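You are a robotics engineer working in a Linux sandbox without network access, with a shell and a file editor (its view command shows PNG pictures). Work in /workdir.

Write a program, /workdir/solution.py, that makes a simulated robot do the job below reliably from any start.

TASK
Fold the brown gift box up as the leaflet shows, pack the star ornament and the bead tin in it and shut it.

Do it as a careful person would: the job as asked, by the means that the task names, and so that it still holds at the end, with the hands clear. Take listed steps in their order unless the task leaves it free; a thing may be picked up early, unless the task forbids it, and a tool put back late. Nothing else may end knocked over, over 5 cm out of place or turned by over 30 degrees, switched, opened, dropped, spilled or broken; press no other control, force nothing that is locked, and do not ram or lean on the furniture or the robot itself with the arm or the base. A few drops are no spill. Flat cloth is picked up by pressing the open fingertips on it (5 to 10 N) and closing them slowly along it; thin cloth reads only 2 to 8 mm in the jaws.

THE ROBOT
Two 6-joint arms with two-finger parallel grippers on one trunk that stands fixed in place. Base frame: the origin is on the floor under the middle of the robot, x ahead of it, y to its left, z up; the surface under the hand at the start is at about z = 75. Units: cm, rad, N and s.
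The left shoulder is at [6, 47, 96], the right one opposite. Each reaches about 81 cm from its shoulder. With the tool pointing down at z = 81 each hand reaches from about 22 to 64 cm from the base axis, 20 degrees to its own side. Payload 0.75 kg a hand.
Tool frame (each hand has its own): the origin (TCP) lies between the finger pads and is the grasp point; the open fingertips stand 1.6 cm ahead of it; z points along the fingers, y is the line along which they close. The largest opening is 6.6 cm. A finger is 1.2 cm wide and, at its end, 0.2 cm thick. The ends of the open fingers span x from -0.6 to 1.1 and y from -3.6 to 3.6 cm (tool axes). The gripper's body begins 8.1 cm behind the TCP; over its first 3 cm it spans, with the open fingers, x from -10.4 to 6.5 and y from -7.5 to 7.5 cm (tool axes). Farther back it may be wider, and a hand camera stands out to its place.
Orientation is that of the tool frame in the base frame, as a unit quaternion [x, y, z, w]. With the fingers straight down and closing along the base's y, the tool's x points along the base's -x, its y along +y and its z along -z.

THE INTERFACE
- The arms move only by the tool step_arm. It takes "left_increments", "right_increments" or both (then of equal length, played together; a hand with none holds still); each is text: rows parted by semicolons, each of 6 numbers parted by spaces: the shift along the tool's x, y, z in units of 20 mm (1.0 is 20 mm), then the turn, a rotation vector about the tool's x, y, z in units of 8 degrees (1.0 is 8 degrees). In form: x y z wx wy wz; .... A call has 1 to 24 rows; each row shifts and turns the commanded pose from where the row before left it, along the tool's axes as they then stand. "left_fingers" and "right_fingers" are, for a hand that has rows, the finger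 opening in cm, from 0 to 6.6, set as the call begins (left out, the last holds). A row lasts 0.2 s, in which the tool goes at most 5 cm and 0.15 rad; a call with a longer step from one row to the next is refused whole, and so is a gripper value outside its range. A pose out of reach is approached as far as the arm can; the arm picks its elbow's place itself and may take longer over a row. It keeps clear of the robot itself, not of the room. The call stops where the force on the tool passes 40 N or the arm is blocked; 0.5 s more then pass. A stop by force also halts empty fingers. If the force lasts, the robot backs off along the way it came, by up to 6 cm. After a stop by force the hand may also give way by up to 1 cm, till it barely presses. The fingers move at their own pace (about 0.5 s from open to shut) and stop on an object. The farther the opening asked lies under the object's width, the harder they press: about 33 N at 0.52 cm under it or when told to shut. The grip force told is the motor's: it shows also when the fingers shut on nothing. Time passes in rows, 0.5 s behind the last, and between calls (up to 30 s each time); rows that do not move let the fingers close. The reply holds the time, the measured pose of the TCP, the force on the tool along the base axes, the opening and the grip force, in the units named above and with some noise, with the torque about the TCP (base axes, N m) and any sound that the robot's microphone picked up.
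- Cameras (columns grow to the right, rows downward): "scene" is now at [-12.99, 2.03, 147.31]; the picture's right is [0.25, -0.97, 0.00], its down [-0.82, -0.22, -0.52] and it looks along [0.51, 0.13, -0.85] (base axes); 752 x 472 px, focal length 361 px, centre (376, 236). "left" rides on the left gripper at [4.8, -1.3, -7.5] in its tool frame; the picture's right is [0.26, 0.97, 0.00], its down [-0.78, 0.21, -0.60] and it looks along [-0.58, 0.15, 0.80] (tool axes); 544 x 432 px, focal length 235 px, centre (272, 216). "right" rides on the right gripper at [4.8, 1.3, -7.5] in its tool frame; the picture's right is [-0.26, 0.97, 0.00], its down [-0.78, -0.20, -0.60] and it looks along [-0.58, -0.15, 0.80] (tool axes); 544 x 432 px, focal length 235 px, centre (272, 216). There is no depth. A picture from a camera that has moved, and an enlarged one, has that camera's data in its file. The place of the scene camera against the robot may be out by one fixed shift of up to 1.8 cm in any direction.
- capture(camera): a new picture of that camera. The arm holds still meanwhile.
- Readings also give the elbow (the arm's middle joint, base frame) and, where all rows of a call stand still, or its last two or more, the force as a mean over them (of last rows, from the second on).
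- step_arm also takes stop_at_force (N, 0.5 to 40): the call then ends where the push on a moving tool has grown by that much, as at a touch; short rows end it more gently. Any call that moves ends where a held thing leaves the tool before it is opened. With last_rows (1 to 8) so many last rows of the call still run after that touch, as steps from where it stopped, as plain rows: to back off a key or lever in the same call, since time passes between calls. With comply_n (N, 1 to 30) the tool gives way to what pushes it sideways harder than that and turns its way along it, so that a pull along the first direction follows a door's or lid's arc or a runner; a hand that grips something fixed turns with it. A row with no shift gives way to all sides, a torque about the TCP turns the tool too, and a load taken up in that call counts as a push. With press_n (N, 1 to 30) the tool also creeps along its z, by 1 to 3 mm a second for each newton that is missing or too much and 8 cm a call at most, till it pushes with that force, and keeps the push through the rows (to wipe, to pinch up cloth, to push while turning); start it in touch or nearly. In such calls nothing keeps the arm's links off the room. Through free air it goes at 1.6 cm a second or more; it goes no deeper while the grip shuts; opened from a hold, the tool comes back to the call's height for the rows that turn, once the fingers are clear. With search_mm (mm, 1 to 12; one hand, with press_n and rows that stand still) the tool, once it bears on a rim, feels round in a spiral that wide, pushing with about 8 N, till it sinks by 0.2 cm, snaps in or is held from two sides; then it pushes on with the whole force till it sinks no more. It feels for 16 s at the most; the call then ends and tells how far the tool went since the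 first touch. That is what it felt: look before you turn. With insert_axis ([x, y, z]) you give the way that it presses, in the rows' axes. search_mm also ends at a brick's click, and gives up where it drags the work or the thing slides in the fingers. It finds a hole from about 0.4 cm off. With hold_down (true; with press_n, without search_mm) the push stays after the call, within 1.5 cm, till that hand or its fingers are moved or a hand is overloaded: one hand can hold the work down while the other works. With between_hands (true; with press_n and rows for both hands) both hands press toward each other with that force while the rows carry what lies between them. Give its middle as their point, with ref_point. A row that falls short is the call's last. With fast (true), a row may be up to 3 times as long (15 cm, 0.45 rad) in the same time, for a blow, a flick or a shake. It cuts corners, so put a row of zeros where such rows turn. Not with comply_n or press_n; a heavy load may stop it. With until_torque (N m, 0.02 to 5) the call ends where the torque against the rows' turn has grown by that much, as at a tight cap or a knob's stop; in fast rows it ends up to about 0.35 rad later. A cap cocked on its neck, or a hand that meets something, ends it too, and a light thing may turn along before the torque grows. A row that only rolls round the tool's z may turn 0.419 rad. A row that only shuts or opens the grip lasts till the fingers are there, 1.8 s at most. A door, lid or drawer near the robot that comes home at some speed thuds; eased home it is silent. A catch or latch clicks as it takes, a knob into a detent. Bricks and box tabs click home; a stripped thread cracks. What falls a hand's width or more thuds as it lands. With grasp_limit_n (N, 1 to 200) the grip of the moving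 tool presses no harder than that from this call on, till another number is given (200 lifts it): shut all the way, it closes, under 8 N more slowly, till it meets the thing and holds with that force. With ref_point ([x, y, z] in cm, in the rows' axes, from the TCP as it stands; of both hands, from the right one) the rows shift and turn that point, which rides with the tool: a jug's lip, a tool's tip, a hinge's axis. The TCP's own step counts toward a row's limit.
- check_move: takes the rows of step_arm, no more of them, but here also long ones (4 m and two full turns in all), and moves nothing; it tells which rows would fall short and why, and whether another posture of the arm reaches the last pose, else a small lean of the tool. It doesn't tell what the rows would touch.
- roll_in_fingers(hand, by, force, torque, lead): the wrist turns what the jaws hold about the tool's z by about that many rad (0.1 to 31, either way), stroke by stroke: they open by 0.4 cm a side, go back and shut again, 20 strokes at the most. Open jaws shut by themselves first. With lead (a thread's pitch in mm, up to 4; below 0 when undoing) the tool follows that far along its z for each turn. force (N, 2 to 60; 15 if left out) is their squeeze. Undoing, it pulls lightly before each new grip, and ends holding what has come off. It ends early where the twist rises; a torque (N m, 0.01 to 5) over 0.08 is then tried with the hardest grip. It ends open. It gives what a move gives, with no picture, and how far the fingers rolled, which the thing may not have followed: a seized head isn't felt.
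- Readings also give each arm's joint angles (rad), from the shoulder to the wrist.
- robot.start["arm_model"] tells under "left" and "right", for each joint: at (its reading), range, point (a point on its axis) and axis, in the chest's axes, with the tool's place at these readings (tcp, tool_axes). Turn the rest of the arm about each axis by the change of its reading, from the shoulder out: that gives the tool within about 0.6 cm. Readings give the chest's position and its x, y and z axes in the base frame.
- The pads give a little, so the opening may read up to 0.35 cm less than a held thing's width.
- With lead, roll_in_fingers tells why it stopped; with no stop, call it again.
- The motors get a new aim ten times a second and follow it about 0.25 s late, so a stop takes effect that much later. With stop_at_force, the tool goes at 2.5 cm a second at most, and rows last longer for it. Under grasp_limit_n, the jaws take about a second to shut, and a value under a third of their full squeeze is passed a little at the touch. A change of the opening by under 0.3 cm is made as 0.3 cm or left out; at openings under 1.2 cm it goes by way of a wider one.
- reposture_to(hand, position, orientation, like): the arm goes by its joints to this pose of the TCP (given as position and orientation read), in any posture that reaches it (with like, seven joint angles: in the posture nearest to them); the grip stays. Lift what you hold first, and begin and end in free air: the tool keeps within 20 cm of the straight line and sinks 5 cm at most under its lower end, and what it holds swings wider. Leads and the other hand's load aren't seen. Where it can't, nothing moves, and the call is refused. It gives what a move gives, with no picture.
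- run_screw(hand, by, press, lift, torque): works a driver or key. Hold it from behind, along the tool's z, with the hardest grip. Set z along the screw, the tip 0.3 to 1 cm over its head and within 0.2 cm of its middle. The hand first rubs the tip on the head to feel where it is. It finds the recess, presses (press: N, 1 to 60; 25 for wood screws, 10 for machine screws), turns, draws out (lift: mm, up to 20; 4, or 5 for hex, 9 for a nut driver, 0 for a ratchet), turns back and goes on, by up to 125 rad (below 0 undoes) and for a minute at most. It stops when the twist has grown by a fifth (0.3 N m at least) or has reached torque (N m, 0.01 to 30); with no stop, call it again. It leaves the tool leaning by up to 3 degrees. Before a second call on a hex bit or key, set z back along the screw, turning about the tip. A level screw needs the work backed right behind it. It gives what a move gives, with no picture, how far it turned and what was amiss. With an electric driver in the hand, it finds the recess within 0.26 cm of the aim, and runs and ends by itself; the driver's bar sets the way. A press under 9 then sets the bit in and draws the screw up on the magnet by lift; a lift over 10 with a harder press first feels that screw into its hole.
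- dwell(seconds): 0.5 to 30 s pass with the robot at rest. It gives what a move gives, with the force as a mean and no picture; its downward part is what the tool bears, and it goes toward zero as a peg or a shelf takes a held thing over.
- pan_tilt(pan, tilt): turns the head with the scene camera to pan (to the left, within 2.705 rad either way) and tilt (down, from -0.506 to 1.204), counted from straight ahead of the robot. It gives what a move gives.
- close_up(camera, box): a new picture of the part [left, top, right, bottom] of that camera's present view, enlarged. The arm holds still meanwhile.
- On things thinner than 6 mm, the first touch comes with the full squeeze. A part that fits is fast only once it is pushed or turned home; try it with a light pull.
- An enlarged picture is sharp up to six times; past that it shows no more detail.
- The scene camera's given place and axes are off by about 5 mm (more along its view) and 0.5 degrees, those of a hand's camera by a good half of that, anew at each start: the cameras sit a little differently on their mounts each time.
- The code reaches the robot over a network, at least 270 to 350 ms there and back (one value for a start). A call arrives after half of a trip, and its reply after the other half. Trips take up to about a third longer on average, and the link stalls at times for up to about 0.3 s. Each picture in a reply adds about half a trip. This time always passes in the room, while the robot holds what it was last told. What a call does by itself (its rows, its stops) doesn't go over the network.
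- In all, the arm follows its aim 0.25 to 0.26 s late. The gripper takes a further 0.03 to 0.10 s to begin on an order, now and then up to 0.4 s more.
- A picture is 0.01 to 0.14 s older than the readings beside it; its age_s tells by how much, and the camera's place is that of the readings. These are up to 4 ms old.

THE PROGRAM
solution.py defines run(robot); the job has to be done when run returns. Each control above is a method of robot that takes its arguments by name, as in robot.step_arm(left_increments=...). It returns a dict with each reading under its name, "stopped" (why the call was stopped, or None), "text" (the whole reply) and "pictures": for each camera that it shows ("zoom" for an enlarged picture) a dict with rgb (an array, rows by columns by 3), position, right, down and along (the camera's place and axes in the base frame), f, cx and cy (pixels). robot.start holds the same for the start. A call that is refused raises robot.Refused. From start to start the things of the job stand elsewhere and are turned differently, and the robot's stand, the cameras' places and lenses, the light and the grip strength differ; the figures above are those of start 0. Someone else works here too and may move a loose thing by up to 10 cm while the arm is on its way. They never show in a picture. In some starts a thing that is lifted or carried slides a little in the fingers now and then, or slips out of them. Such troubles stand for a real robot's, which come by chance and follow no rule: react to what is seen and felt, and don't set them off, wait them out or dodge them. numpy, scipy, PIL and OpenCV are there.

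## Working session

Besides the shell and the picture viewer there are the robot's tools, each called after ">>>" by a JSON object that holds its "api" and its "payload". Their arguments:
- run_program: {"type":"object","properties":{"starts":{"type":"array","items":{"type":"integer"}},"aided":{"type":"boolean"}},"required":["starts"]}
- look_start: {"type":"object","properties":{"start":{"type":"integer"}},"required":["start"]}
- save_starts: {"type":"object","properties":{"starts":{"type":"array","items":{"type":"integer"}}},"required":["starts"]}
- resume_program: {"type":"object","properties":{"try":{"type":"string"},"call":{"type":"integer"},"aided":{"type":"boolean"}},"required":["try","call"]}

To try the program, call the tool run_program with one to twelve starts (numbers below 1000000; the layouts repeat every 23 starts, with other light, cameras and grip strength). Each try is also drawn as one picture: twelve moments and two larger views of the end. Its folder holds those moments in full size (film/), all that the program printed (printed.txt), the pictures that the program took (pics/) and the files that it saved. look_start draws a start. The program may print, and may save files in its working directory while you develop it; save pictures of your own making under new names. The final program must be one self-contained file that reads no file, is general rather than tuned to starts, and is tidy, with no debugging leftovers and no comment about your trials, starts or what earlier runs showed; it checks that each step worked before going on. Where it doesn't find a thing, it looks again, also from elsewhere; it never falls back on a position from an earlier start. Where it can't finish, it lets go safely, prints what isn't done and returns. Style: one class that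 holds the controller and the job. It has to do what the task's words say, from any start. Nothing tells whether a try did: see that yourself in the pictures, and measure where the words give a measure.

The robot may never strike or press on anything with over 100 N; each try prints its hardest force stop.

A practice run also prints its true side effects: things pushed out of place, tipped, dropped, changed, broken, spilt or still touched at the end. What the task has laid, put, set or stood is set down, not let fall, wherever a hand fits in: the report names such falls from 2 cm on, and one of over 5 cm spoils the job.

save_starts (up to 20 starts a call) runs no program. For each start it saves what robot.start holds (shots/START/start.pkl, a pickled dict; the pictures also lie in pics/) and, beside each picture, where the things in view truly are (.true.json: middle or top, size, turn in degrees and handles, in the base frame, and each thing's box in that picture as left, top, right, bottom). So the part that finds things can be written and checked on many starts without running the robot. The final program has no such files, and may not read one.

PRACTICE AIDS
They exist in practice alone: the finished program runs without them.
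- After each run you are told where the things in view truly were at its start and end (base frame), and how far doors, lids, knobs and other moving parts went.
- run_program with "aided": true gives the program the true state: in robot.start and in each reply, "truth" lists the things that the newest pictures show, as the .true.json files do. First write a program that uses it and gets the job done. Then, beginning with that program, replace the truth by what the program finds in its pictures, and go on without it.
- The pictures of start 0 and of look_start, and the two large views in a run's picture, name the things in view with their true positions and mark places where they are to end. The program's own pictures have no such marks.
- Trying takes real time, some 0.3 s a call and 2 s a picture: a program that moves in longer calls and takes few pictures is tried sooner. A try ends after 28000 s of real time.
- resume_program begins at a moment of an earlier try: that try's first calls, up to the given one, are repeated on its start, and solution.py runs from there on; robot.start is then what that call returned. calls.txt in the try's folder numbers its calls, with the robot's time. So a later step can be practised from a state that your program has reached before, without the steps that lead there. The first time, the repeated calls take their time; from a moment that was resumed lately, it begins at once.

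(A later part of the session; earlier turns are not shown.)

```bash
cd /workdir; cat src/b_stages.py
```

```text
# ---------------------------------------------------------------------------- the things to pack

BOARD_HEIGHT, THING_HEIGHT = .6, 1.7


def ring(radius, count, phase=0.):
    angles = phase + np.arange(count) * 360 / count
    return np.stack([radius * cos(angles), radius * sin(angles), np.full(count, THING_HEIGHT)], -1)


def marks(on, off):
    """Points of a top face that have the thing's colour and points that have not, with their weights."""
    on, off = np.vstack(on), np.vstack(off)
    return np.vstack([on, off]), np.r_[np.full(len(on), 1 / len(on)), np.full(len(off), -1 / len(off))]


# A point of the star lies on its y axis. `middle` is where the jaws meet, `seat` is the place in the box.
THINGS = {
    'star ornament': Record(
        colour='silver', turns=np.arange(0, 360, 72), middle=.55, width=(3.7, 5.7), seat=-3.3,
        marks=marks([ring(2.4, 5, 90), ring(1.9, 5, 81), ring(1.9, 5, 99), ring(1.2, 5, 126), ring(.6, 5)],
                    [ring(1.9, 5, 126), ring(2.4, 5, 74), ring(2.4, 5, 106), ring(3.2, 10, 90), ring(2.7, 5, 126)])),
    'bead tin': Record(
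        colour='red', turns=np.arange(0, 180, 20), middle=0., width=(4.1, 5.2), seat=3.3,
        marks=marks([ring(1.85, 16), ring(2.2, 16, 11)], [ring(1.3, 16), ring(2.7, 16, 11)])),
}

# ---------------------------------------------------------------------------- the hands' paths
#
# A path function gives tip frames. Its `way` holds the free choices (where along an edge, how far to
# lean), as single numbers when the path is run and as arrays when the planner weighs all of them.

CREASES = {'right side': rz(90) @ shift(y=7.65), 'left side': rz(-90) @ shift(y=7.65), 'inner': shift(y=13.5)}
LENGTHS = {'right side': 5.12, 'left side': 5.12, 'inner': 5.32}
ROLLED = ('front', 'top', 'inner')
EAR_BEND, WING_BEND, SIDE_BEND = 148, 156, 141
CURL = [(0, 8, 37), (0, 14, 46), (0, 18, 58), (0, 19, 72), (0, 19, 87)]
RAISE = [(12, 15, 79), (24, 15, 67), (36, 15, 55), (48, 15, 43)]
# The front, top and inner angles, the tool's lean, the jaws' opening, the push inward and downward.
ROLL = [(50, 3, 52, 45, 5.6, 0, 0), (68, 5, 58, 42, 5.6, 1, 0), (82, 6, 64, 34, 5.6, 1, 1), (87, 8, 78, 24, 5.6, 0, 2),
        (88, 10, 95, 15, 5.4, 0, 3), (88, 11, 112, 9, 3.3, 0, 3), (88, 13, 128, 4, 2.7, 0, 3),
        (89, 17, 138, 0, 2.1, 0, 2), (90, 35, 130, 0, 1.6, 0, 2), (90, 55, 125, 0, .9, 0, 0)]
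# The tilt of the whole box, then the back, lid and flap angles.
TILT = 25
ERECT = [(0, back, 8, -7) for back in np.linspace(45, 91, 24)]
CREASE_LID = [(0, 85, 22, 0), (0, 72, 45, 0), (0, 66, 55, 0), (0, 52, 28, 0)]
FOLD_FLAP = [(0, 41, 11, 30), (0, 39, 8, 60), (0, 36, 3, 90), (0, 33, 0, 120), (0, 36, 4, 95), (0, 41, 11, 72)]
# The back and lid angles, how far up the lid the finger bears, the hand's slope and its push.
SWING = [(62, 12, 8.5, 25, 1.5), (78, 16, 6, 27, 2.5), (90, 18, 4.6, 27, 4), (91, 28, 4.3, 27, 6),
         (91, 40, 4.1, 37, 6), (91, 50, 4, 43.5, 5), (91, 60, 4, 50.5, 4)]
SWING_JAWS, TUCK_JAWS, TUCK_BEND, TUCK_SLOPE = 4.8, 3.4, 102, 50


def down(force):
    return np.array([0., 0., -force])


def face(angle):
    """The normal of a panel that has risen by this much from the front of the box; negative angles are for its back."""
    return np.array([0., -sin(angle), cos(angle)])


def pointing(lean, finger=0.):
    """Fingers down, the hand leaning toward x; the origin is at the finger that stands at y = `finger`."""
    return ry(lean) @ DOWN @ shift(y=-finger)


def back_off(tip, distance):
    return tip @ shift(z=-distance)


def above(tip, height):
    return shift(z=height) @ tip


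def astride(name, way, across, height, roll=0., finger=0.):
    """The jaws square to a crease of the flat card, one finger `across` beyond it."""
    corner = shift(z=TIP_HALF_WIDTH * np.abs(sin(way.lean)))
    return CREASES[name] @ shift(way.along, across, height) @ rx(roll) @ corner @ pointing(way.lean, finger)


def clasp(name, shape, along, out, lean, skew=0.):
    """The jaws on both faces of a panel."""
    return panel_frame(name, shape) @ shift(along, out) @ rx(skew - 90) @ pointing(lean)


def side_grip(name, way, angle, out=3.):
    return clasp(name, {name: angle}, way.along, out, way.lean, min(0, 133 - angle))


def ear_grip(name, way, angle, side=86.):
    """The jaws come down on an ear as if its side stood nearly upright, which it then will."""
    ear = PANELS[name]
    tip, upright = (clasp(name, {name: angle, ear.parent: slope}, 2.9 * ear.end, 3.4, ear.end * (90 + way.lean))
                    for slope in (side, max(side, 86)))
    return shift(*(tip - upright)[..., :3, 3].T) @ upright


def inner_grip(way, angles, out=3.2):
    shape = dict(zip(ROLLED, angles))
    return clasp('inner', shape, way.along, out, way.lean, max(0, 45 - sum(angles)))


def front_push(way, angle, out=4.4):
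    return panel_frame('front', {'front': angle}) @ shift(way.along, out, -.25) @ rx(-angle - 45) @ pointing(way.lean)


def rolling(way, front, top, inner, lean, opening, *_):
    """The inner finger on the inner wall, the outer one in front of the front wall."""
    contact = panel_frame('inner', dict(front=front, top=top, inner=inner)) @ shift(way.along, 3.7, -CARD / 2)
    return contact @ rx(-front - top - inner - lean) @ pointing(way.lean, -opening / 2)


def over_ears(way, shape):
    """The open jaws on the sloping corners of both back ears."""
    corners = []
    for side in ('left', 'right'):
        name = f'{side} back ear'
        slope = np.linspace((3.9 * PANELS[name].end, 5.7, 0), (4.9 * PANELS[name].end, 3.78, 0), 40)
        slope = apply(panel_frame(name, shape), slope)
        corners.append(slope[np.abs(np.abs(slope[:, 0]) - 3.4).argmin()])
    return shift(*np.mean(corners, 0)) @ rx(way.lean) @ rz(90) @ DOWN


def finger_on(way, height):
    """Shut fingers on a spot, the hand leaning toward a heading and spun about its axis."""
    return (shift(way.x, way.y, height) @ rz(way.heading) @ ry(way.lean) @ rz(way.spin - way.heading) @ DOWN)


def front_grip(way, height=2.):
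    return back_off(shift(way.along, 7.82, 2) @ pointing(way.lean), height - 2)


def tilted(tilt):
    """The box tipped up on its front edge."""
    return shift(y=8.3) @ rx(-tilt) @ shift(y=-8.3)


def lowering(back=0., lid=0., flap=0.):
    """The box sinks back from its tilt while the flap stays up, which begins to raise the back wall."""
    tilt = max(0, TILT - back - .8 * lid)
    return [(tilt * (1 - k), back - 2 + (47 - back) * k, lid + (8 - lid) * min(1, 3 * k), flap - (7 + flap) * min(1, 4 * k))
            for k in np.linspace(0, 1, 24)]


def flap_grip(way, tilt, back, lid, flap):
    return tilted(tilt) @ clasp('flap', dict(back=back, lid=lid, flap=flap), way.along, 1.8, way.lean)


def wing_grip(name, way, shape, angle):
    end = PANELS[name].end
    return clasp(name, {**shape, name: angle}, 11.7 * end, 3.4, end * (90 - way.lean))


def thing_grip(thing, way, height=.35):
    """In the frame of the thing."""
    corner = height + TIP_HALF_WIDTH * np.abs(sin(way.lean))
    return rz(way.turn) @ shift(0, thing.middle, corner) @ pointing(way.lean)


def seated(thing, way, height=0.):
    return shift(thing.seat, -.2, CARD + height) @ rz(way.heading - way.turn) @ thing_grip(thing, way)


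def front_press(way):
    return shift(way.along, 7.75, 5.55) @ rz(way.heading) @ rx(-50) @ DOWN


def lid_push(way, back, lid, out, slope, *_, gap=0.):
    """The upper finger on the lid, the lower one behind the back wall."""
    contact = panel_frame('lid', dict(back=back, lid=lid)) @ shift(0, out, -CARD / 2 - gap)
    return shift(*contact[:3, 3]) @ rx(90 - slope) @ pointing(way.lean, SWING_JAWS / 2)


def tucking(way, name, lid, flap, out, slope=TUCK_SLOPE, gap=0.):
    """The lower finger on the flap, or the upper one on the lid."""
    contact = panel_frame(name, dict(back=90, lid=lid, flap=flap)) @ shift(0, out, -CARD / 2 - gap)
    finger = TUCK_JAWS / 2 if name == 'flap' else -TUCK_JAWS / 2
    return shift(*contact[:3, 3]) @ rx(slope - 90) @ pointing(way.lean, finger)


def tuck_force(lid, flap, out, rest):
    """The push that bends the flap from its rest; it aims at the lid's hinge, so that the lid stays."""
    frame = panel_frame('flap', dict(back=90, lid=lid, flap=flap))
    aim = unit(panel_frame('lid', dict(back=90))[:3, 3] - apply(frame, [(0, out, 0)])[0])
    return aim * .42 * max(0, flap - rest) / out / (aim @ frame[:3, 2])


# ---------------------------------------------------------------------------- the stages of the job


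def task(path, cost, shape=None, touched=(), opening=1., slack=.5, **choices):
    """One hand's part in a stage: the tool frames of every way to do it, and what each costs by itself.

    The hand has to keep clear of a box of this `shape`, and to keep `slack` of its reach in reserve.
    """
    choices['flip'] = (0, 180)
    values = grid(*choices.values())
    ways = Record(**dict(zip(choices, values.T)))
    tools = np.stack([tip @ rz(ways.flip) @ TIP_TO_TOOL for tip in path(ways)], 1)
    costs = cost(ways) + shortfall((apply(tools, BODY[:, :3])[..., 2] - BODY[:, 3]).min((1, 2)) - .5, 2.5)
    if shape is not None:
        balls = hand_balls(opening)[:-2]
        gap = clearance(apply(tools, balls[:, :3]), balls[:, 3], panel_blocks(shape, but=touched)).min(-1)
        costs += 3 * np.maximum(0, .9 - gap) + 10 * (gap < -.3)
    return Record(names=list(choices), values=values, tools=tools, costs=costs, opening=opening, slack=slack)


def way_of(task, lead, option):
    return Record(hand=HANDS[lead], index=(lead, option), **dict(zip(task.names, task.values[option])))


def plain(way):
    return np.abs(way.lean) / 25 + np.abs(getattr(way, 'along', 0)) / 12


def leans(limit, step=10):
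    return np.arange(-limit, limit + 1, step)


def pressing(shape, xs, ys, height=CARD, slack=1.):
    """A shut hand that bears on the card."""
    return task(lambda way: [back_off(finger_on(way, height), 3), finger_on(way, height)],
                lambda way: way.lean / 35 + np.abs(way.x) / 30, shape, ('base',), 0, slack,
                x=xs, y=ys, lean=(4, 20, 34, 46), heading=range(0, 360, 45), spin=range(0, 180, 45))


def holding_front(tilt=0):
    return task(lambda way: [front_grip(way, 6.5), front_grip(way), tilted(tilt) @ front_grip(way)], plain,
                along=(-4, 0, 4), lean=leans(40))


def carrying(name, angle):
    return task(lambda way: [side_grip(name, way, angle, 6.5), side_grip(name, way, angle)], plain,
                along=(-3, 0, 3), lean=leans(40, 20))


def fetching(thing, pose, shape=None):
    """Take a thing that lies at a pose in the box frame and, if the box's shape is given, set it down in the box."""
    def path(way):
        grip = pose @ thing_grip(thing, way)
        return [back_off(grip, 7), grip, above(grip, 6.2)] + ([seated(thing, way, 6.3), seated(thing, way)] if shape else [])

    return task(path, plain, shape, ('base',), 5.8, turn=thing.turns, lean=leans(40), heading=range(0, 360, 30))


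def ear_task(name, shape):
    return task(lambda way: [back_off(ear_grip(name, way, shape.get(name, 0), 78), 4.6)]
                + [ear_grip(name, way, angle) for angle in np.linspace(shape.get(name, 0), EAR_BEND, 7)]
                + [back_off(ear_grip(name, way, 86), 4)], plain, lean=leans(24, 6))


def pinch_task(name, along, lean):
    return task(lambda way: [astride(name, way, 2, 5)] + [astride(name, way, -.5, .3, roll, -2.8) for roll in (-3, 20, 40)],
                plain, opening=6, slack=1.2, along=along, lean=lean)


def job_stages():
    """The stages in their order, each with the shape that the box then has and the tasks of the hands.

    One hand leads with the first task. The other does the second meanwhile, and a third once the first has ended.
    """
    stages, shape = {}, {}

    def add(key, *tasks, then=None):
        stages[key] = Record(shape=dict(shape), tasks=tasks, used=np.zeros((2, len(tasks[0].costs))))
        shape.update(then or {})

    for name in ('right side', 'left side'):
        choices = dict(along=(-6, -3, 0, 3, 6), lean=leans(30, 7.5))
        add(('pinch', name), pinch_task(name, **choices), then={name: 80})
        add(('bend', name), task(lambda way: [side_grip(name, way, angle, 2.5) for angle in np.linspace(82, SIDE_BEND, 5)],
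                                 plain, **choices))
    for name in ('right back ear', 'left back ear'):
        add(('ear', name), ear_task(name, shape), pressing(shape, (-4, 4), (5, 11, 17)), then={name: 85})
    add(('pinch', 'inner'), pinch_task('inner', (-1.2, 0, 1.2), leans(30, 7.5)), then=dict(top=3, inner=30))
    for name in ('right front ear', 'left front ear'):
        add(('ear', name), ear_task(name, shape), pressing(shape, (-4, 4), (-22, -15, -3, 11)), then={name: 85})
    choices = dict(along=(-1, 0, 1), lean=leans(40, 8))
    add(('curl',), task(lambda way: [inner_grip(way, (0, 3, 30), 7)] + [inner_grip(way, k) for k in CURL[:3]], plain, **choices),
        then=dict(top=18, inner=58))
    add(('raise',), task(lambda way: [inner_grip(way, k) for k in (CURL[2], CURL[-1], RAISE[1], RAISE[-1])], plain, **choices),
        pressing(shape, (-3, 0, 3), (-4, 0)), then=dict(front=26, top=3, inner=52))
    add(('push',), task(lambda way: [front_push(way, 15, 8)] + [front_push(way, angle) for angle in (15, 50, 86)], plain,
                        along=(-4, 0, 4), lean=leans(40)),
        pressing(shape, (-3, 0, 3), (-4, 0)), then=dict(front=49))
    add(('roll',), task(lambda way: [shift(y=2.5) @ rolling(way, *ROLL[0])] + [rolling(way, *k) for k in ROLL[1::2]], plain,
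                        opening=3, along=(-5, -2.5, 0, 2.5, 5), lean=leans(40)),
        task(lambda way: [above(over_ears(way, shape), 3), over_ears(way, shape)], plain, opening=WIDE, slack=1.5,
             lean=(-10, 0, 10, 20, 30)),
        pressing(None, (-6, -4, 4, 6), (7.6,), 5.8, 2.5),
        then={'front': 90, 'top': 90, 'inner': 90, 'right side': 90, 'left side': 90})
    for name in ('right back ear', 'left back ear'):
        add(('ear again', name), ear_task(name, shape), holding_front())
    add(('back',), task(lambda way: [back_off(flap_grip(way, *lowering()[0]), 7)]
                        + [flap_grip(way, *k) for k in lowering()[::7] + ERECT[11::12] + CREASE_LID[1:]], plain,
                        along=(-3, 0, 3), lean=leans(40)),
        holding_front(TILT), then=dict(back=41, lid=12))
    for name in ('right wing', 'left wing'):
        add(('wing', name), task(lambda way: [back_off(wing_grip(name, way, shape, 0), 4)]
                                 + [wing_grip(name, way, shape, angle) for angle in np.linspace(0, WING_BEND, 7)]
                                 + [back_off(wing_grip(name, way, shape, 90), 4)], plain, shape, (name, 'flap', 'lid'),
                                 lean=(-8, 0, 8, 16, 24, 32)),
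            holding_front(), then={name: 88})
    add(('flap',), task(lambda way: [back_off(flap_grip(way, 0, 41, 11, -9), 5), flap_grip(way, 0, 41, 11, -9)]
                        + [flap_grip(way, *k) for k in FOLD_FLAP[:4]] + [back_off(flap_grip(way, *FOLD_FLAP[-1]), 4)], plain,
                        along=(-4, -2, 0, 2, 4), lean=leans(50)),
        holding_front(), then=dict(back=39, lid=13, flap=65))
    for name, thing in THINGS.items():
        add(('seat', name), task(lambda way: [seated(thing, way), seated(thing, way, 6)], plain, shape, ('base',), 5.8,
                                 turn=(0,), lean=leans(40), heading=range(0, 360, 30)))
    add(('shut',), task(lambda way: [back_off(lid_push(way, 39, 13, 11, 20), 3)] + [lid_push(way, *k) for k in SWING[::2]], plain,
                        opening=SWING_JAWS, lean=leans(40)),
        task(lambda way: [front_press(way), shift(0, 4, 7) @ front_press(way)], lambda way: np.abs(way.heading) / 25,
             opening=0, along=(0,), heading=leans(30, 15)),
        task(lambda way: [back_off(tucking(way, 'flap', 50, 65, 2.3), 3), tucking(way, 'flap', 50, TUCK_BEND, 2.3),
                          tucking(way, 'flap', 80, TUCK_BEND, 2.5), tucking(way, 'lid', 81, 0, 12.9, 75),
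                          tucking(way, 'lid', 88, 0, 12.9, 75)], plain, opening=TUCK_JAWS, lean=leans(30)))
    return stages
```

```bash
cd /workdir; cat src/f_job.py
```

```text
    # ------------------------------------------------------------------------ what the steps have in common

    def locked(self):
        return self.angle('front') > 80 and self.angle('top', 'inner') > 145

    def attempt(self, aim, action, *arguments):
        try:
            action(*arguments)
        except RuntimeError as trouble:
            print(f'Trying to {aim}: {trouble}.')
            return False
        return True

    def let_go(self):
        for hand in self.engaged[::-1]:
            self.attempt('let go', self.withdraw, hand)

    def clear_away(self):
        for hand in HANDS * 2:
            self.attempt('clear away', self.park, hand)

    def review(self):
        """Let go, the hand that came last first, and look at the box from where the hands are and from above."""
        self.let_go()
        views = [self.snap(hand) for hand in HANDS if not self.parked(hand)]
        self.clear_away()
        view, stayed = self.look_down()
        self.refit([view] + views * stayed, released=True)

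    def insist(self, goal, lack, step, tries):
        """Do a step till the pictures show that nothing is lacking; each try earns a little leniency."""
        for tried in range(tries):
            if lack() <= 1.5 * min(tried, 3):
                return True
            if not self.attempt(goal, step) and self.chosen:
                self.stages[self.chosen[0]].used[self.chosen[1]] += 1
            self.review()
        return lack() <= 4.5

    def reach(self, way, tip, jaws):
        """Bring a hand to where its work begins, and make sure that the box is still where it was."""
        self.withdraw(way.hand)
        self.arms[way.hand].flip = way.flip
        self.travel(way.hand, self.tool_for(way.hand, tip), jaws)
        views = [self.snap(way.hand)]
        if not self.engaged:
            view, stayed = self.look_down()
            if not stayed:
                raise RuntimeError('the box has moved')
            views.append(view)
        self.refit(views)
        return views[0]

    def take(self, way, grip, jaws=2.5, depth=2.1, thickness=(.1, .6)):
        """Clasp a panel; `grip` gives the tip frame by the estimate as it then stands."""
        self.reach(way, back_off(grip(), depth + 2.5), jaws)
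        self.settle(way.hand, back_off(grip(), depth + .7))
        self.go(way.hand, grip(), pace=1.5)
        self.seize(way.hand, *thickness)

    def hold_front(self, way):
        self.take(way, lambda: front_grip(way), depth=3.6, thickness=(.55, 1.3))

    def bear_on(self, way, spot, force):
        self.reach(way, back_off(spot, 5), 0)
        self.settle(way.hand, above(spot, .8))
        self.go(way.hand, spot, (spot, down(force)), pace=1.2)

    def overbend(self, hand, name, grip, top, rest):
        """Card springs back, so take a crease well past its place, let it set there and ease it back."""
        start = self.angle(name)
        self.expect({name: rest})
        self.go(hand, *[grip(angle) for angle in np.linspace(start, top, 12)])
        self.pause(5)
        self.go(hand, *[grip(angle) for angle in np.linspace(top, rest + 2, 7)])

    # ------------------------------------------------------------------------ the steps

    def look_round(self):
        """Find the mat and the flat box, and learn from it how each arm's readings err."""
        for hand in HANDS:
            self.travel(hand, PARKED[hand], WIDE)
        for pan, tilt in ((-.15, .95), (-.45, .9), (.2, .9), (0, .7)):
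            self.call('pan_tilt', pan=pan, tilt=tilt)
            if self.survey():
                self.state[PLACE] = (*self.mat.mean(0), 0)
                if self.sight_box(self.head, (*np.ptp(self.mat, axis=0) / 2 - 8, 180)) > .5:
                    break
        else:
            raise RuntimeError('the flat box is not to be seen')
        self.refit(self.look_down()[:1])
        self.survey()
        for hand in HANDS:
            view = self.overlook(hand, self.state[PLACE][:2])
            for spans in ((6, 6, 12), (1.5, 1.5, 4)):
                self.sight_box(view, spans)
            self.refit([view])
            self.park(hand)
        self.plan()

    def overlook(self, hand, spot):
        """A picture of a spot on the table, taken by a hand from well above."""
        heading = np.degrees(np.arctan2(*(SHOULDER[hand][:2] - spot)[::-1]))
        poses = (shift(*spot, MAT_HEIGHT) @ rz(heading) @ shift(back, 0, 19) @ ry(back - 10) @ rz(180) @ DOWN
                 for back in range(10, 40, 4))
        self.travel(hand, next((pose for pose in poses if self.solve(hand, pose)[1] > 3), PARKED[hand]), WIDE)
        return self.snap(hand)

    def pinch(self, name, angle, way):
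        """Break a crease of the flat card: one finger bears on this side of it, the other prises the edge up."""
        hand, rise, span = way.hand, LENGTHS[name] * sin(angle), LENGTHS[name] * cos(angle)
        jaws, press = span + 1, down(15 if angle > 6 else 20)

        def pivot(height, roll=-2.2, opening=jaws):
            return astride(name, way, -.5, height, roll, -opening / 2)

        self.reach(way, pivot(rise + 3), WIDE)
        self.settle(hand, pivot(rise + 1.1), jaws=jaws)
        self.go(hand, pivot(.3), (pivot(.3), press), pace=.5)
        self.expect({name: .5 * angle + 20})
        rolls = np.r_[np.linspace(-2.2, 2, 9), np.linspace(3, 22, 9), np.linspace(25.6, 40, 5)]
        self.go(hand, *[(pivot(.3 + .004 * max(roll, 0), roll, jaws - .55), press) for roll in rolls],
                jaws=0, grasp_limit_n=8 if angle < 2.5 else 11)
        self.pause(2.5)
        jaws = min(WIDE, max(jaws, self.opening(hand) + .7))
        self.go(hand, pivot(.6, 40, jaws), pivot(1.5, 32, jaws), pivot(4, 0, jaws), jaws=jaws, free=True)
        self.engaged.remove(hand)

    def gather(self, name, way):
        """Shut the jaws round a side that is partly up, so that it rises between them."""
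        self.reach(way, astride(name, way, 2, 6), WIDE)
        hand, angle, length = way.hand, self.angle(name), LENGTHS[name]
        rise, span = length * sin(angle), length * cos(angle)
        foot = astride(name, way, -.4, .3, 0, -span / 2 - .55)
        self.settle(hand, above(foot, rise + .5), jaws=span + 1.1)
        self.go(hand, foot, (foot, down(6)), pace=.7)
        self.expect({name: 50})
        self.arms[hand].gripping = True
        self.go(hand, (astride(name, way, -.2, .3, 0, -span / 2), down(6)), jaws=0, grasp_limit_n=10, wait=3)
        self.go(hand, *[astride(name, way, (length - rise / sin(a) / 2) * cos(a), .25 + .9 * (length * sin(a) - rise))
                        for a in np.linspace(angle, 90, 9)], jaws=0, grasp_limit_n=20, pace=.5, wait=2)
        self.seize(hand)

    def fold_side(self, name):
        angle, bending = self.angle(name), self.stages['bend', name]
        if angle < 22:
            return self.pinch(name, angle, *self.begin(('pinch', name)))
        if angle < 62:
            way, = self.begin(('pinch', name), bending.table.min(0))
            self.survey()
            self.gather(name, way)
            out = self.tip(way.hand, measured=True)[2, 3] - CARD / 2
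            self.haul(way.hand, bending.table[(slice(None), *way.index)] + bending.later)
        else:
            (way,), out = self.begin(('bend', name)), 3.
            self.take(way, lambda: side_grip(name, way, self.angle(name)))
        self.expect({name: 80})
        self.go(way.hand, *[side_grip(name, way, angle, out) for angle in np.linspace(90, 130, 6)],
                (side_grip(name, way, SIDE_BEND, out), down(16)))
        self.pause(5)
        self.go(way.hand, *[side_grip(name, way, angle, out) for angle in np.linspace(130, 82, 7)])
        self.haul(way.hand, bending.later)

    def fold_ear(self, name):
        side = PANELS[name].parent
        if self.locked():
            way, holder = self.begin(('ear again', name))
            self.hold_front(holder)
        else:
            way, holder = self.begin(('ear', name))
            self.bear_on(holder, finger_on(holder, CARD), 8)
        self.take(way, lambda: ear_grip(name, way, self.angle(name), self.angle(side)))
        upright = max(86, self.angle(side))
        self.overbend(way.hand, name, lambda angle: ear_grip(name, way, angle, upright), EAR_BEND, 86)

    def loosen_inner(self):
        self.pinch('inner', self.angle(*ROLLED), *self.begin(('pinch', 'inner')))

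    def curl_front(self):
        """Curl the inner wall over, then raise the front wall by it while the other hand keeps the base down."""
        raising = self.stages['raise', ]
        way, = self.begin(('curl',), raising.table.min(0))
        self.survey()
        self.take(way, lambda: inner_grip(way, [self.angle(name) for name in ROLLED]), 2.2, 1.9)
        self.expect(dict(top=15, inner=58))
        self.go(way.hand, *[inner_grip(way, angles) for angles in CURL[:3]], pace=1)
        self.haul(way.hand, raising.table[(slice(None), *way.index)] + raising.later, .1)
        self.go(way.hand, *[(inner_grip(way, angles), down(3)) for angles in CURL[3:]], pace=1)
        self.expect(dict(zip(ROLLED, CURL[-1])))
        _, holder = self.choose(('raise',), held=way)[0]
        self.bear_on(holder, finger_on(holder, CARD), 12)
        self.expect(dict(front=26, top=3, inner=52))
        self.go(way.hand, *[(inner_grip(way, angles), 5 * face(angles[0])) for angles in RAISE], pace=1)
        self.pause(3.5)
        self.go(way.hand, inner_grip(way, (24, 10, 46)), pace=1)
        self.withdraw(way.hand)

    def push_front(self):
        """Push the front wall upright from below, so that its crease sets further."""
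        way, holder = self.begin(('push',))
        self.bear_on(holder, finger_on(holder, CARD), 12)
        self.reach(way, above(front_push(way, max(self.angle('front') - 8, 9), 8.9), 3), 0)
        start = self.angle('front')
        under = max(start - 8, 9)
        self.settle(way.hand, front_push(way, under, 7.9), front_push(way, under, 5.9))
        self.expect(dict(front=49))
        self.go(way.hand, front_push(way, under), *[(front_push(way, angle), force * face(angle)) for angle, force
                                                    in zip(np.linspace(start, 86, 8), (1, 4, 5, 5, 5, 5, 5, 5))], pace=1)
        self.pause(4)
        self.go(way.hand, (front_push(way, 70), 3 * face(70)), front_push(way, 55), front_push(way, 40), front_push(way, 40, 7.9))

    def stand_sides(self, way):
        """Hold both sides upright: the jaws bear on the back ears' sloping corners and squeeze them together."""
        self.reach(way, above(over_ears(way, self.shape()), 4), WIDE)
        corners, lean = over_ears(way, self.shape()), 92 - self.angle('left side', 'right side') / 2
        self.settle(way.hand, above(corners, .8))
        self.go(way.hand, corners, (corners, down(14)), pace=.4, wait=1)
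        drift = 0
        for sink in 4.6 * np.radians(np.linspace(0, lean, int(max(lean, 0) / 3) + 2)[1:]):
            drift += .7 * (self.tip(way.hand, measured=True) - corners)[1, 3]
            self.go(way.hand, (shift(0, -drift, -sink) @ corners, down(14)), jaws=WIDE - 2 * sink, wait=2, grasp_limit_n=7)
        self.expect({'left side': 90, 'right side': 90})

    def roll_front(self):
        """Roll the inner wall over the ears, squeeze it against the front wall and press its tabs home."""
        way, clamp, presser = self.begin(('roll',))
        self.stand_sides(clamp)
        self.reach(way, shift(0, 2.5, .5) @ rolling(way, *ROLL[0]), ROLL[0][4])
        self.settle(way.hand, shift(y=1.2) @ rolling(way, *ROLL[0]))
        self.expect(dict(zip(ROLLED, ROLL[-1])))
        self.arms[way.hand].gripping = True
        for step in ROLL:
            *_, jaws, inward, downward = step
            self.go(way.hand, (rolling(way, *step), (0, -inward, -downward)), jaws=jaws, pace=1, swing=4, wait=3, grasp_limit_n=200)
        self.seize(way.hand, .55, 1.7)
        spot = finger_on(presser, 5.8)
        self.reach(presser, above(spot, 2.5), 0)
        self.settle(presser.hand, above(spot, .7))
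        self.expect(dict.fromkeys(ROLLED, 90))
        self.clicks = 0
        self.go(presser.hand, spot, (above(spot, -.4), down(15)), wait=1)
        self.go(way.hand, (above(self.tip(way.hand), -.3), down(6)), jaws=0, grasp_limit_n=11, wait=4)
        for force in (22, 30, 35):
            self.go(presser.hand, (above(spot, -.4), down(force)), wait=4)
            if self.clicks and force > 22:
                return self.grip(way.hand, 2.5, 7)

    def fold_front(self):
        if self.angle('front') < 16:
            self.curl_front()
        elif self.angle('front') < 42:
            self.push_front()
        else:
            self.roll_front()

    def fold_back(self):
        """One hand tips the box so that the other can take the flap, and by it raises the back wall and creases the lid."""
        way, holder = self.begin(('back',))
        hand, first = way.hand, lowering(*(self.angle(name) for name in ('back', 'lid', 'flap')))
        self.hold_front(holder)
        grip = self.tip(holder.hand)
        self.arms[hand].flip = way.flip
        self.travel(hand, self.tool_for(hand, back_off(flap_grip(way, *first[0]), 7)), 6.4)
        self.expect(dict(back=41, lid=12, flap=0))
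        try:
            self.go(holder.hand, *[tilted(tilt) @ grip for tilt in np.linspace(0, first[0][0], 6)], swing=4)
            self.settle(hand, back_off(flap_grip(way, *first[0]), 3.7))
            self.go(hand, flap_grip(way, *first[0]), pace=1.5)
            self.seize(hand)
            self.go_together({hand: [flap_grip(way, *angles) for angles in first],
                              holder.hand: [tilted(angles[0]) @ grip for angles in first]}, 9, 20)
        except RuntimeError:
            self.withdraw(hand)
            self.go(holder.hand, grip, swing=3)
            raise
        for path in (ERECT, CREASE_LID[:-1]):
            self.go(hand, *[flap_grip(way, *angles) for angles in path], pace=2.5)
            self.pause(4)
        self.go(hand, flap_grip(way, *CREASE_LID[-1]), pace=2.5)

    def fold_wing(self, name):
        way, holder = self.begin(('wing', name))
        self.hold_front(holder)
        self.take(way, lambda: wing_grip(name, way, self.shape(), self.angle(name)), 3, 1.6)
        self.overbend(way.hand, name, lambda angle: wing_grip(name, way, self.shape(), angle), WING_BEND, 88)

    def fold_flap(self):
        way, holder = self.begin(('flap',))
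        self.hold_front(holder)
        self.take(way, lambda: flap_grip(way, 0, *(self.angle(name) for name in ('back', 'lid', 'flap'))), 3, 2.4)
        ahead = [angles for angles in FOLD_FLAP[:4] if angles[3] > self.angle('flap')]
        self.expect(dict(back=39, lid=13, flap=65))
        self.go(way.hand, *[flap_grip(way, *angles) for angles in ahead], pace=2)
        self.pause(4)
        self.go(way.hand, *[flap_grip(way, *angles) for angles in FOLD_FLAP[4:]], pace=2)

    def seek(self, name):
        """Look for a thing all over the mat: from the head, then in the box and round it with the hands."""
        self.survey()
        middle, spans = (*self.mat.mean(0), 0), np.ptp(self.mat, axis=0) / 2 + 4
        found = self.find_thing(name, self.snap('scene', grid(*(self.mat.T + (-5, 5)), [MAT_HEIGHT])), middle, spans)
        for hand, aside in (('left', 0), ('left', 20), ('right', -20)):
            if found is None:
                found = self.find_thing(name, self.overlook(hand, self.state[PLACE][:2] + (0, aside)), middle, spans)
                self.park(hand)
        if found is None:
            raise RuntimeError('it is not to be seen')
        self.things[name] = found
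        return lying(found.place, found.height)

    def packed(self, name):
        found = self.things.get(name)
        return found is not None and np.abs(apply(inverse(self.box()), [(*found.place[:2], 0)])[0, :2]).max() < 6

    def pack(self, name):
        thing, pose = THINGS[name], self.seek(name)
        if self.packed(name):
            return
        fixed = self.obstacles[len(self.clutter):]
        effort = [self.strain(hand, self.state[None, PLACE], fetching(thing, inverse(self.box()) @ pose), fixed).min() for hand in HANDS]
        self.begin(('seat', name), np.array(effort)[:, None])
        fetch = fetching(thing, inverse(self.box()) @ pose, self.shape())
        costs = np.vstack([self.strain(hand, self.state[None, PLACE], fetch, fixed) for hand in HANDS])
        way = way_of(fetch, *np.unravel_index(costs.argmin(), costs.shape))
        hand, found = way.hand, self.things[name]

        def grip():
            return inverse(self.box()) @ lying(found.place, found.height) @ thing_grip(thing, way)

        view = self.reach(way, back_off(grip(), 7), WIDE)
        for _ in range(2):
            before, found = found, self.find_thing(name, view, found.place, (11, 11))
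            if found is None or np.linalg.norm((found.place - before.place)[:2]) > 2.5:
                raise RuntimeError('it has moved')
            self.settle(hand, above(grip(), 2.6))
            view = self.snap(hand)
        self.go(hand, grip(), pace=1.2)
        self.seize(hand, *thing.width, force=14)
        self.go(hand, above(grip(), 2.5), pace=1.5)
        self.seize(hand, *thing.width, force=14)
        self.go(hand, above(grip(), 6.2), seated(thing, way, 6.3), pace=2)
        self.settle(hand, seated(thing, way, 1.2))
        self.go(hand, seated(thing, way), (seated(thing, way), down(4)), pace=.6)
        self.grip(hand, self.opening(hand) + .9)
        self.go(hand, above(self.tip(hand), 6), free=True)
        self.engaged.remove(hand)
        self.arms[hand].gripping = self.arms[hand].holding = False
        seat = place_of(self.box() @ shift(thing.seat, -.2))
        self.things[name] = self.find_thing(name, self.snap(hand), seat, (4, 4))

    def swing_lid(self, way, presser):
        """With the front wall held down, push the back wall upright and the lid over, till the wings have entered."""
        self.bear_on(presser, front_press(presser), 16)

        def first():
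            return self.angle('back'), self.angle('lid'), 11, self.angle('back', 'lid') - 32, 0

        self.reach(way, lid_push(way, *first(), gap=3.5), SWING_JAWS)
        self.settle(way.hand, lid_push(way, *first(), gap=.8))
        path = [first()] + [step for step in SWING if step[0] + step[1] > self.angle('back', 'lid') + 8]
        self.expect(dict(back=90, lid=58))
        steps = [(lid_push(way, *step), step[4] * face(-step[0] - step[1])) for step in path]
        self.go(way.hand, *steps, pace=.6)
        tip, force = steps[-1]
        self.go(way.hand, (tip, force - (0, 1.5, 0)))
        self.go(presser.hand, front_press(presser), shift(0, 3.7, 3) @ front_press(presser))
        self.engaged.remove(presser.hand)
        return tip, force - (0, 1.5, 0)

    def tuck_flap(self, way, pusher, push):
        """One finger curls the flap in while the other draws the lid down after it; the pushing hand backs them."""
        self.reach(way, tucking(way, 'flap', self.angle('lid'), self.angle('flap'), 2.3, gap=3), TUCK_JAWS)
        lid, flap = self.angle('lid'), self.angle('flap')
        self.settle(way.hand, tucking(way, 'flap', lid, flap, 2.3, gap=1))
        path = [(lid, angle, 2.3) for angle in np.linspace(flap, TUCK_BEND, 3)]
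        path += [(angle, TUCK_BEND, (TUCK_JAWS * sin(angle + TUCK_SLOPE) - .19) / sin(TUCK_BEND))
                 for angle in (62, 68, 73, 77, 80) if angle > lid]
        self.expect(dict(lid=88, flap=90))
        for step in path:
            force = tuck_force(*step, flap) + down(2 * (step[0] > lid))
            self.go_together({way.hand: [(tucking(way, 'flap', *step), force)],
                              pusher.hand: [(push[0], push[1] - (0, .8 * force[1], 0))]}, pace=.5)
        self.go_together({way.hand: [(tucking(way, 'lid', 80, 0, 12.94, 60), down(2)), (tucking(way, 'lid', 81, 0, 12.94, 75), down(3))],
                          pusher.hand: [push]}, swing=3)
        self.go(way.hand, (tucking(way, 'lid', 86, 0, 12.94, 75), down(4)), pace=.5, wait=2)
        self.go(way.hand, (tucking(way, 'lid', 90, 0, 12.94, 75), down(5)), pace=.5, wait=8)

    def shut(self):
        way, presser, tucker = self.begin(('shut',))
        self.tuck_flap(tucker, way, self.swing_lid(way, presser))

    # ------------------------------------------------------------------------ the job

    def goals(self):
        """The job in the leaflet's order: each goal with what it lacks, the step toward it and the tries it may take."""
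        def crease(name, way, least, step, tries=4):
            return f'fold the {name} {way}', lambda: least - self.angle(name), partial(step, name), tries

        def thing(name):
            return f'pack the {name}', lambda: BARRED * (not self.packed(name)), partial(self.pack, name), 7

        return [*(crease(f'{side} side', 'up', 77, self.fold_side, 9) for side in SIDES),
                *(crease(f'{side} back ear', 'in', 82, self.fold_ear) for side in SIDES),
                ('loosen the inner wall', lambda: 25 - self.angle(*ROLLED), self.loosen_inner, 7),
                *(crease(f'{side} front ear', 'in', 82, self.fold_ear) for side in SIDES),
                ('fold the front up and roll it in', lambda: BARRED * (not self.locked()), self.fold_front, 9),
                *(crease(f'{side} back ear', 'clear of the back', 84, self.fold_ear) for side in SIDES),
                ('fold the back up', lambda: 33 - self.angle('back'), self.fold_back, 4),
                *(crease(f'{side} wing', 'in', 85, self.fold_wing) for side in SIDES),
                ('fold the flap in', lambda: 58 - self.angle('flap'), self.fold_flap, 4),
                *map(thing, THINGS),
                ('shut the lid', lambda: 176 - self.angle('back', 'lid'), self.shut, 5)]

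    def run(self):
        goals = self.goals()
        try:
            self.look_round()
            while goals and self.insist(*goals[0]):
                del goals[0]
        except RuntimeError as trouble:
            print(f'Stopped: {trouble}.')
        self.let_go()
        self.clear_away()
        print('Not done: ' + '; '.join(goal[0] for goal in goals) if goals else 'The box is folded, packed and shut.')


def run(robot):
    GiftBoxJob(robot).run()
```

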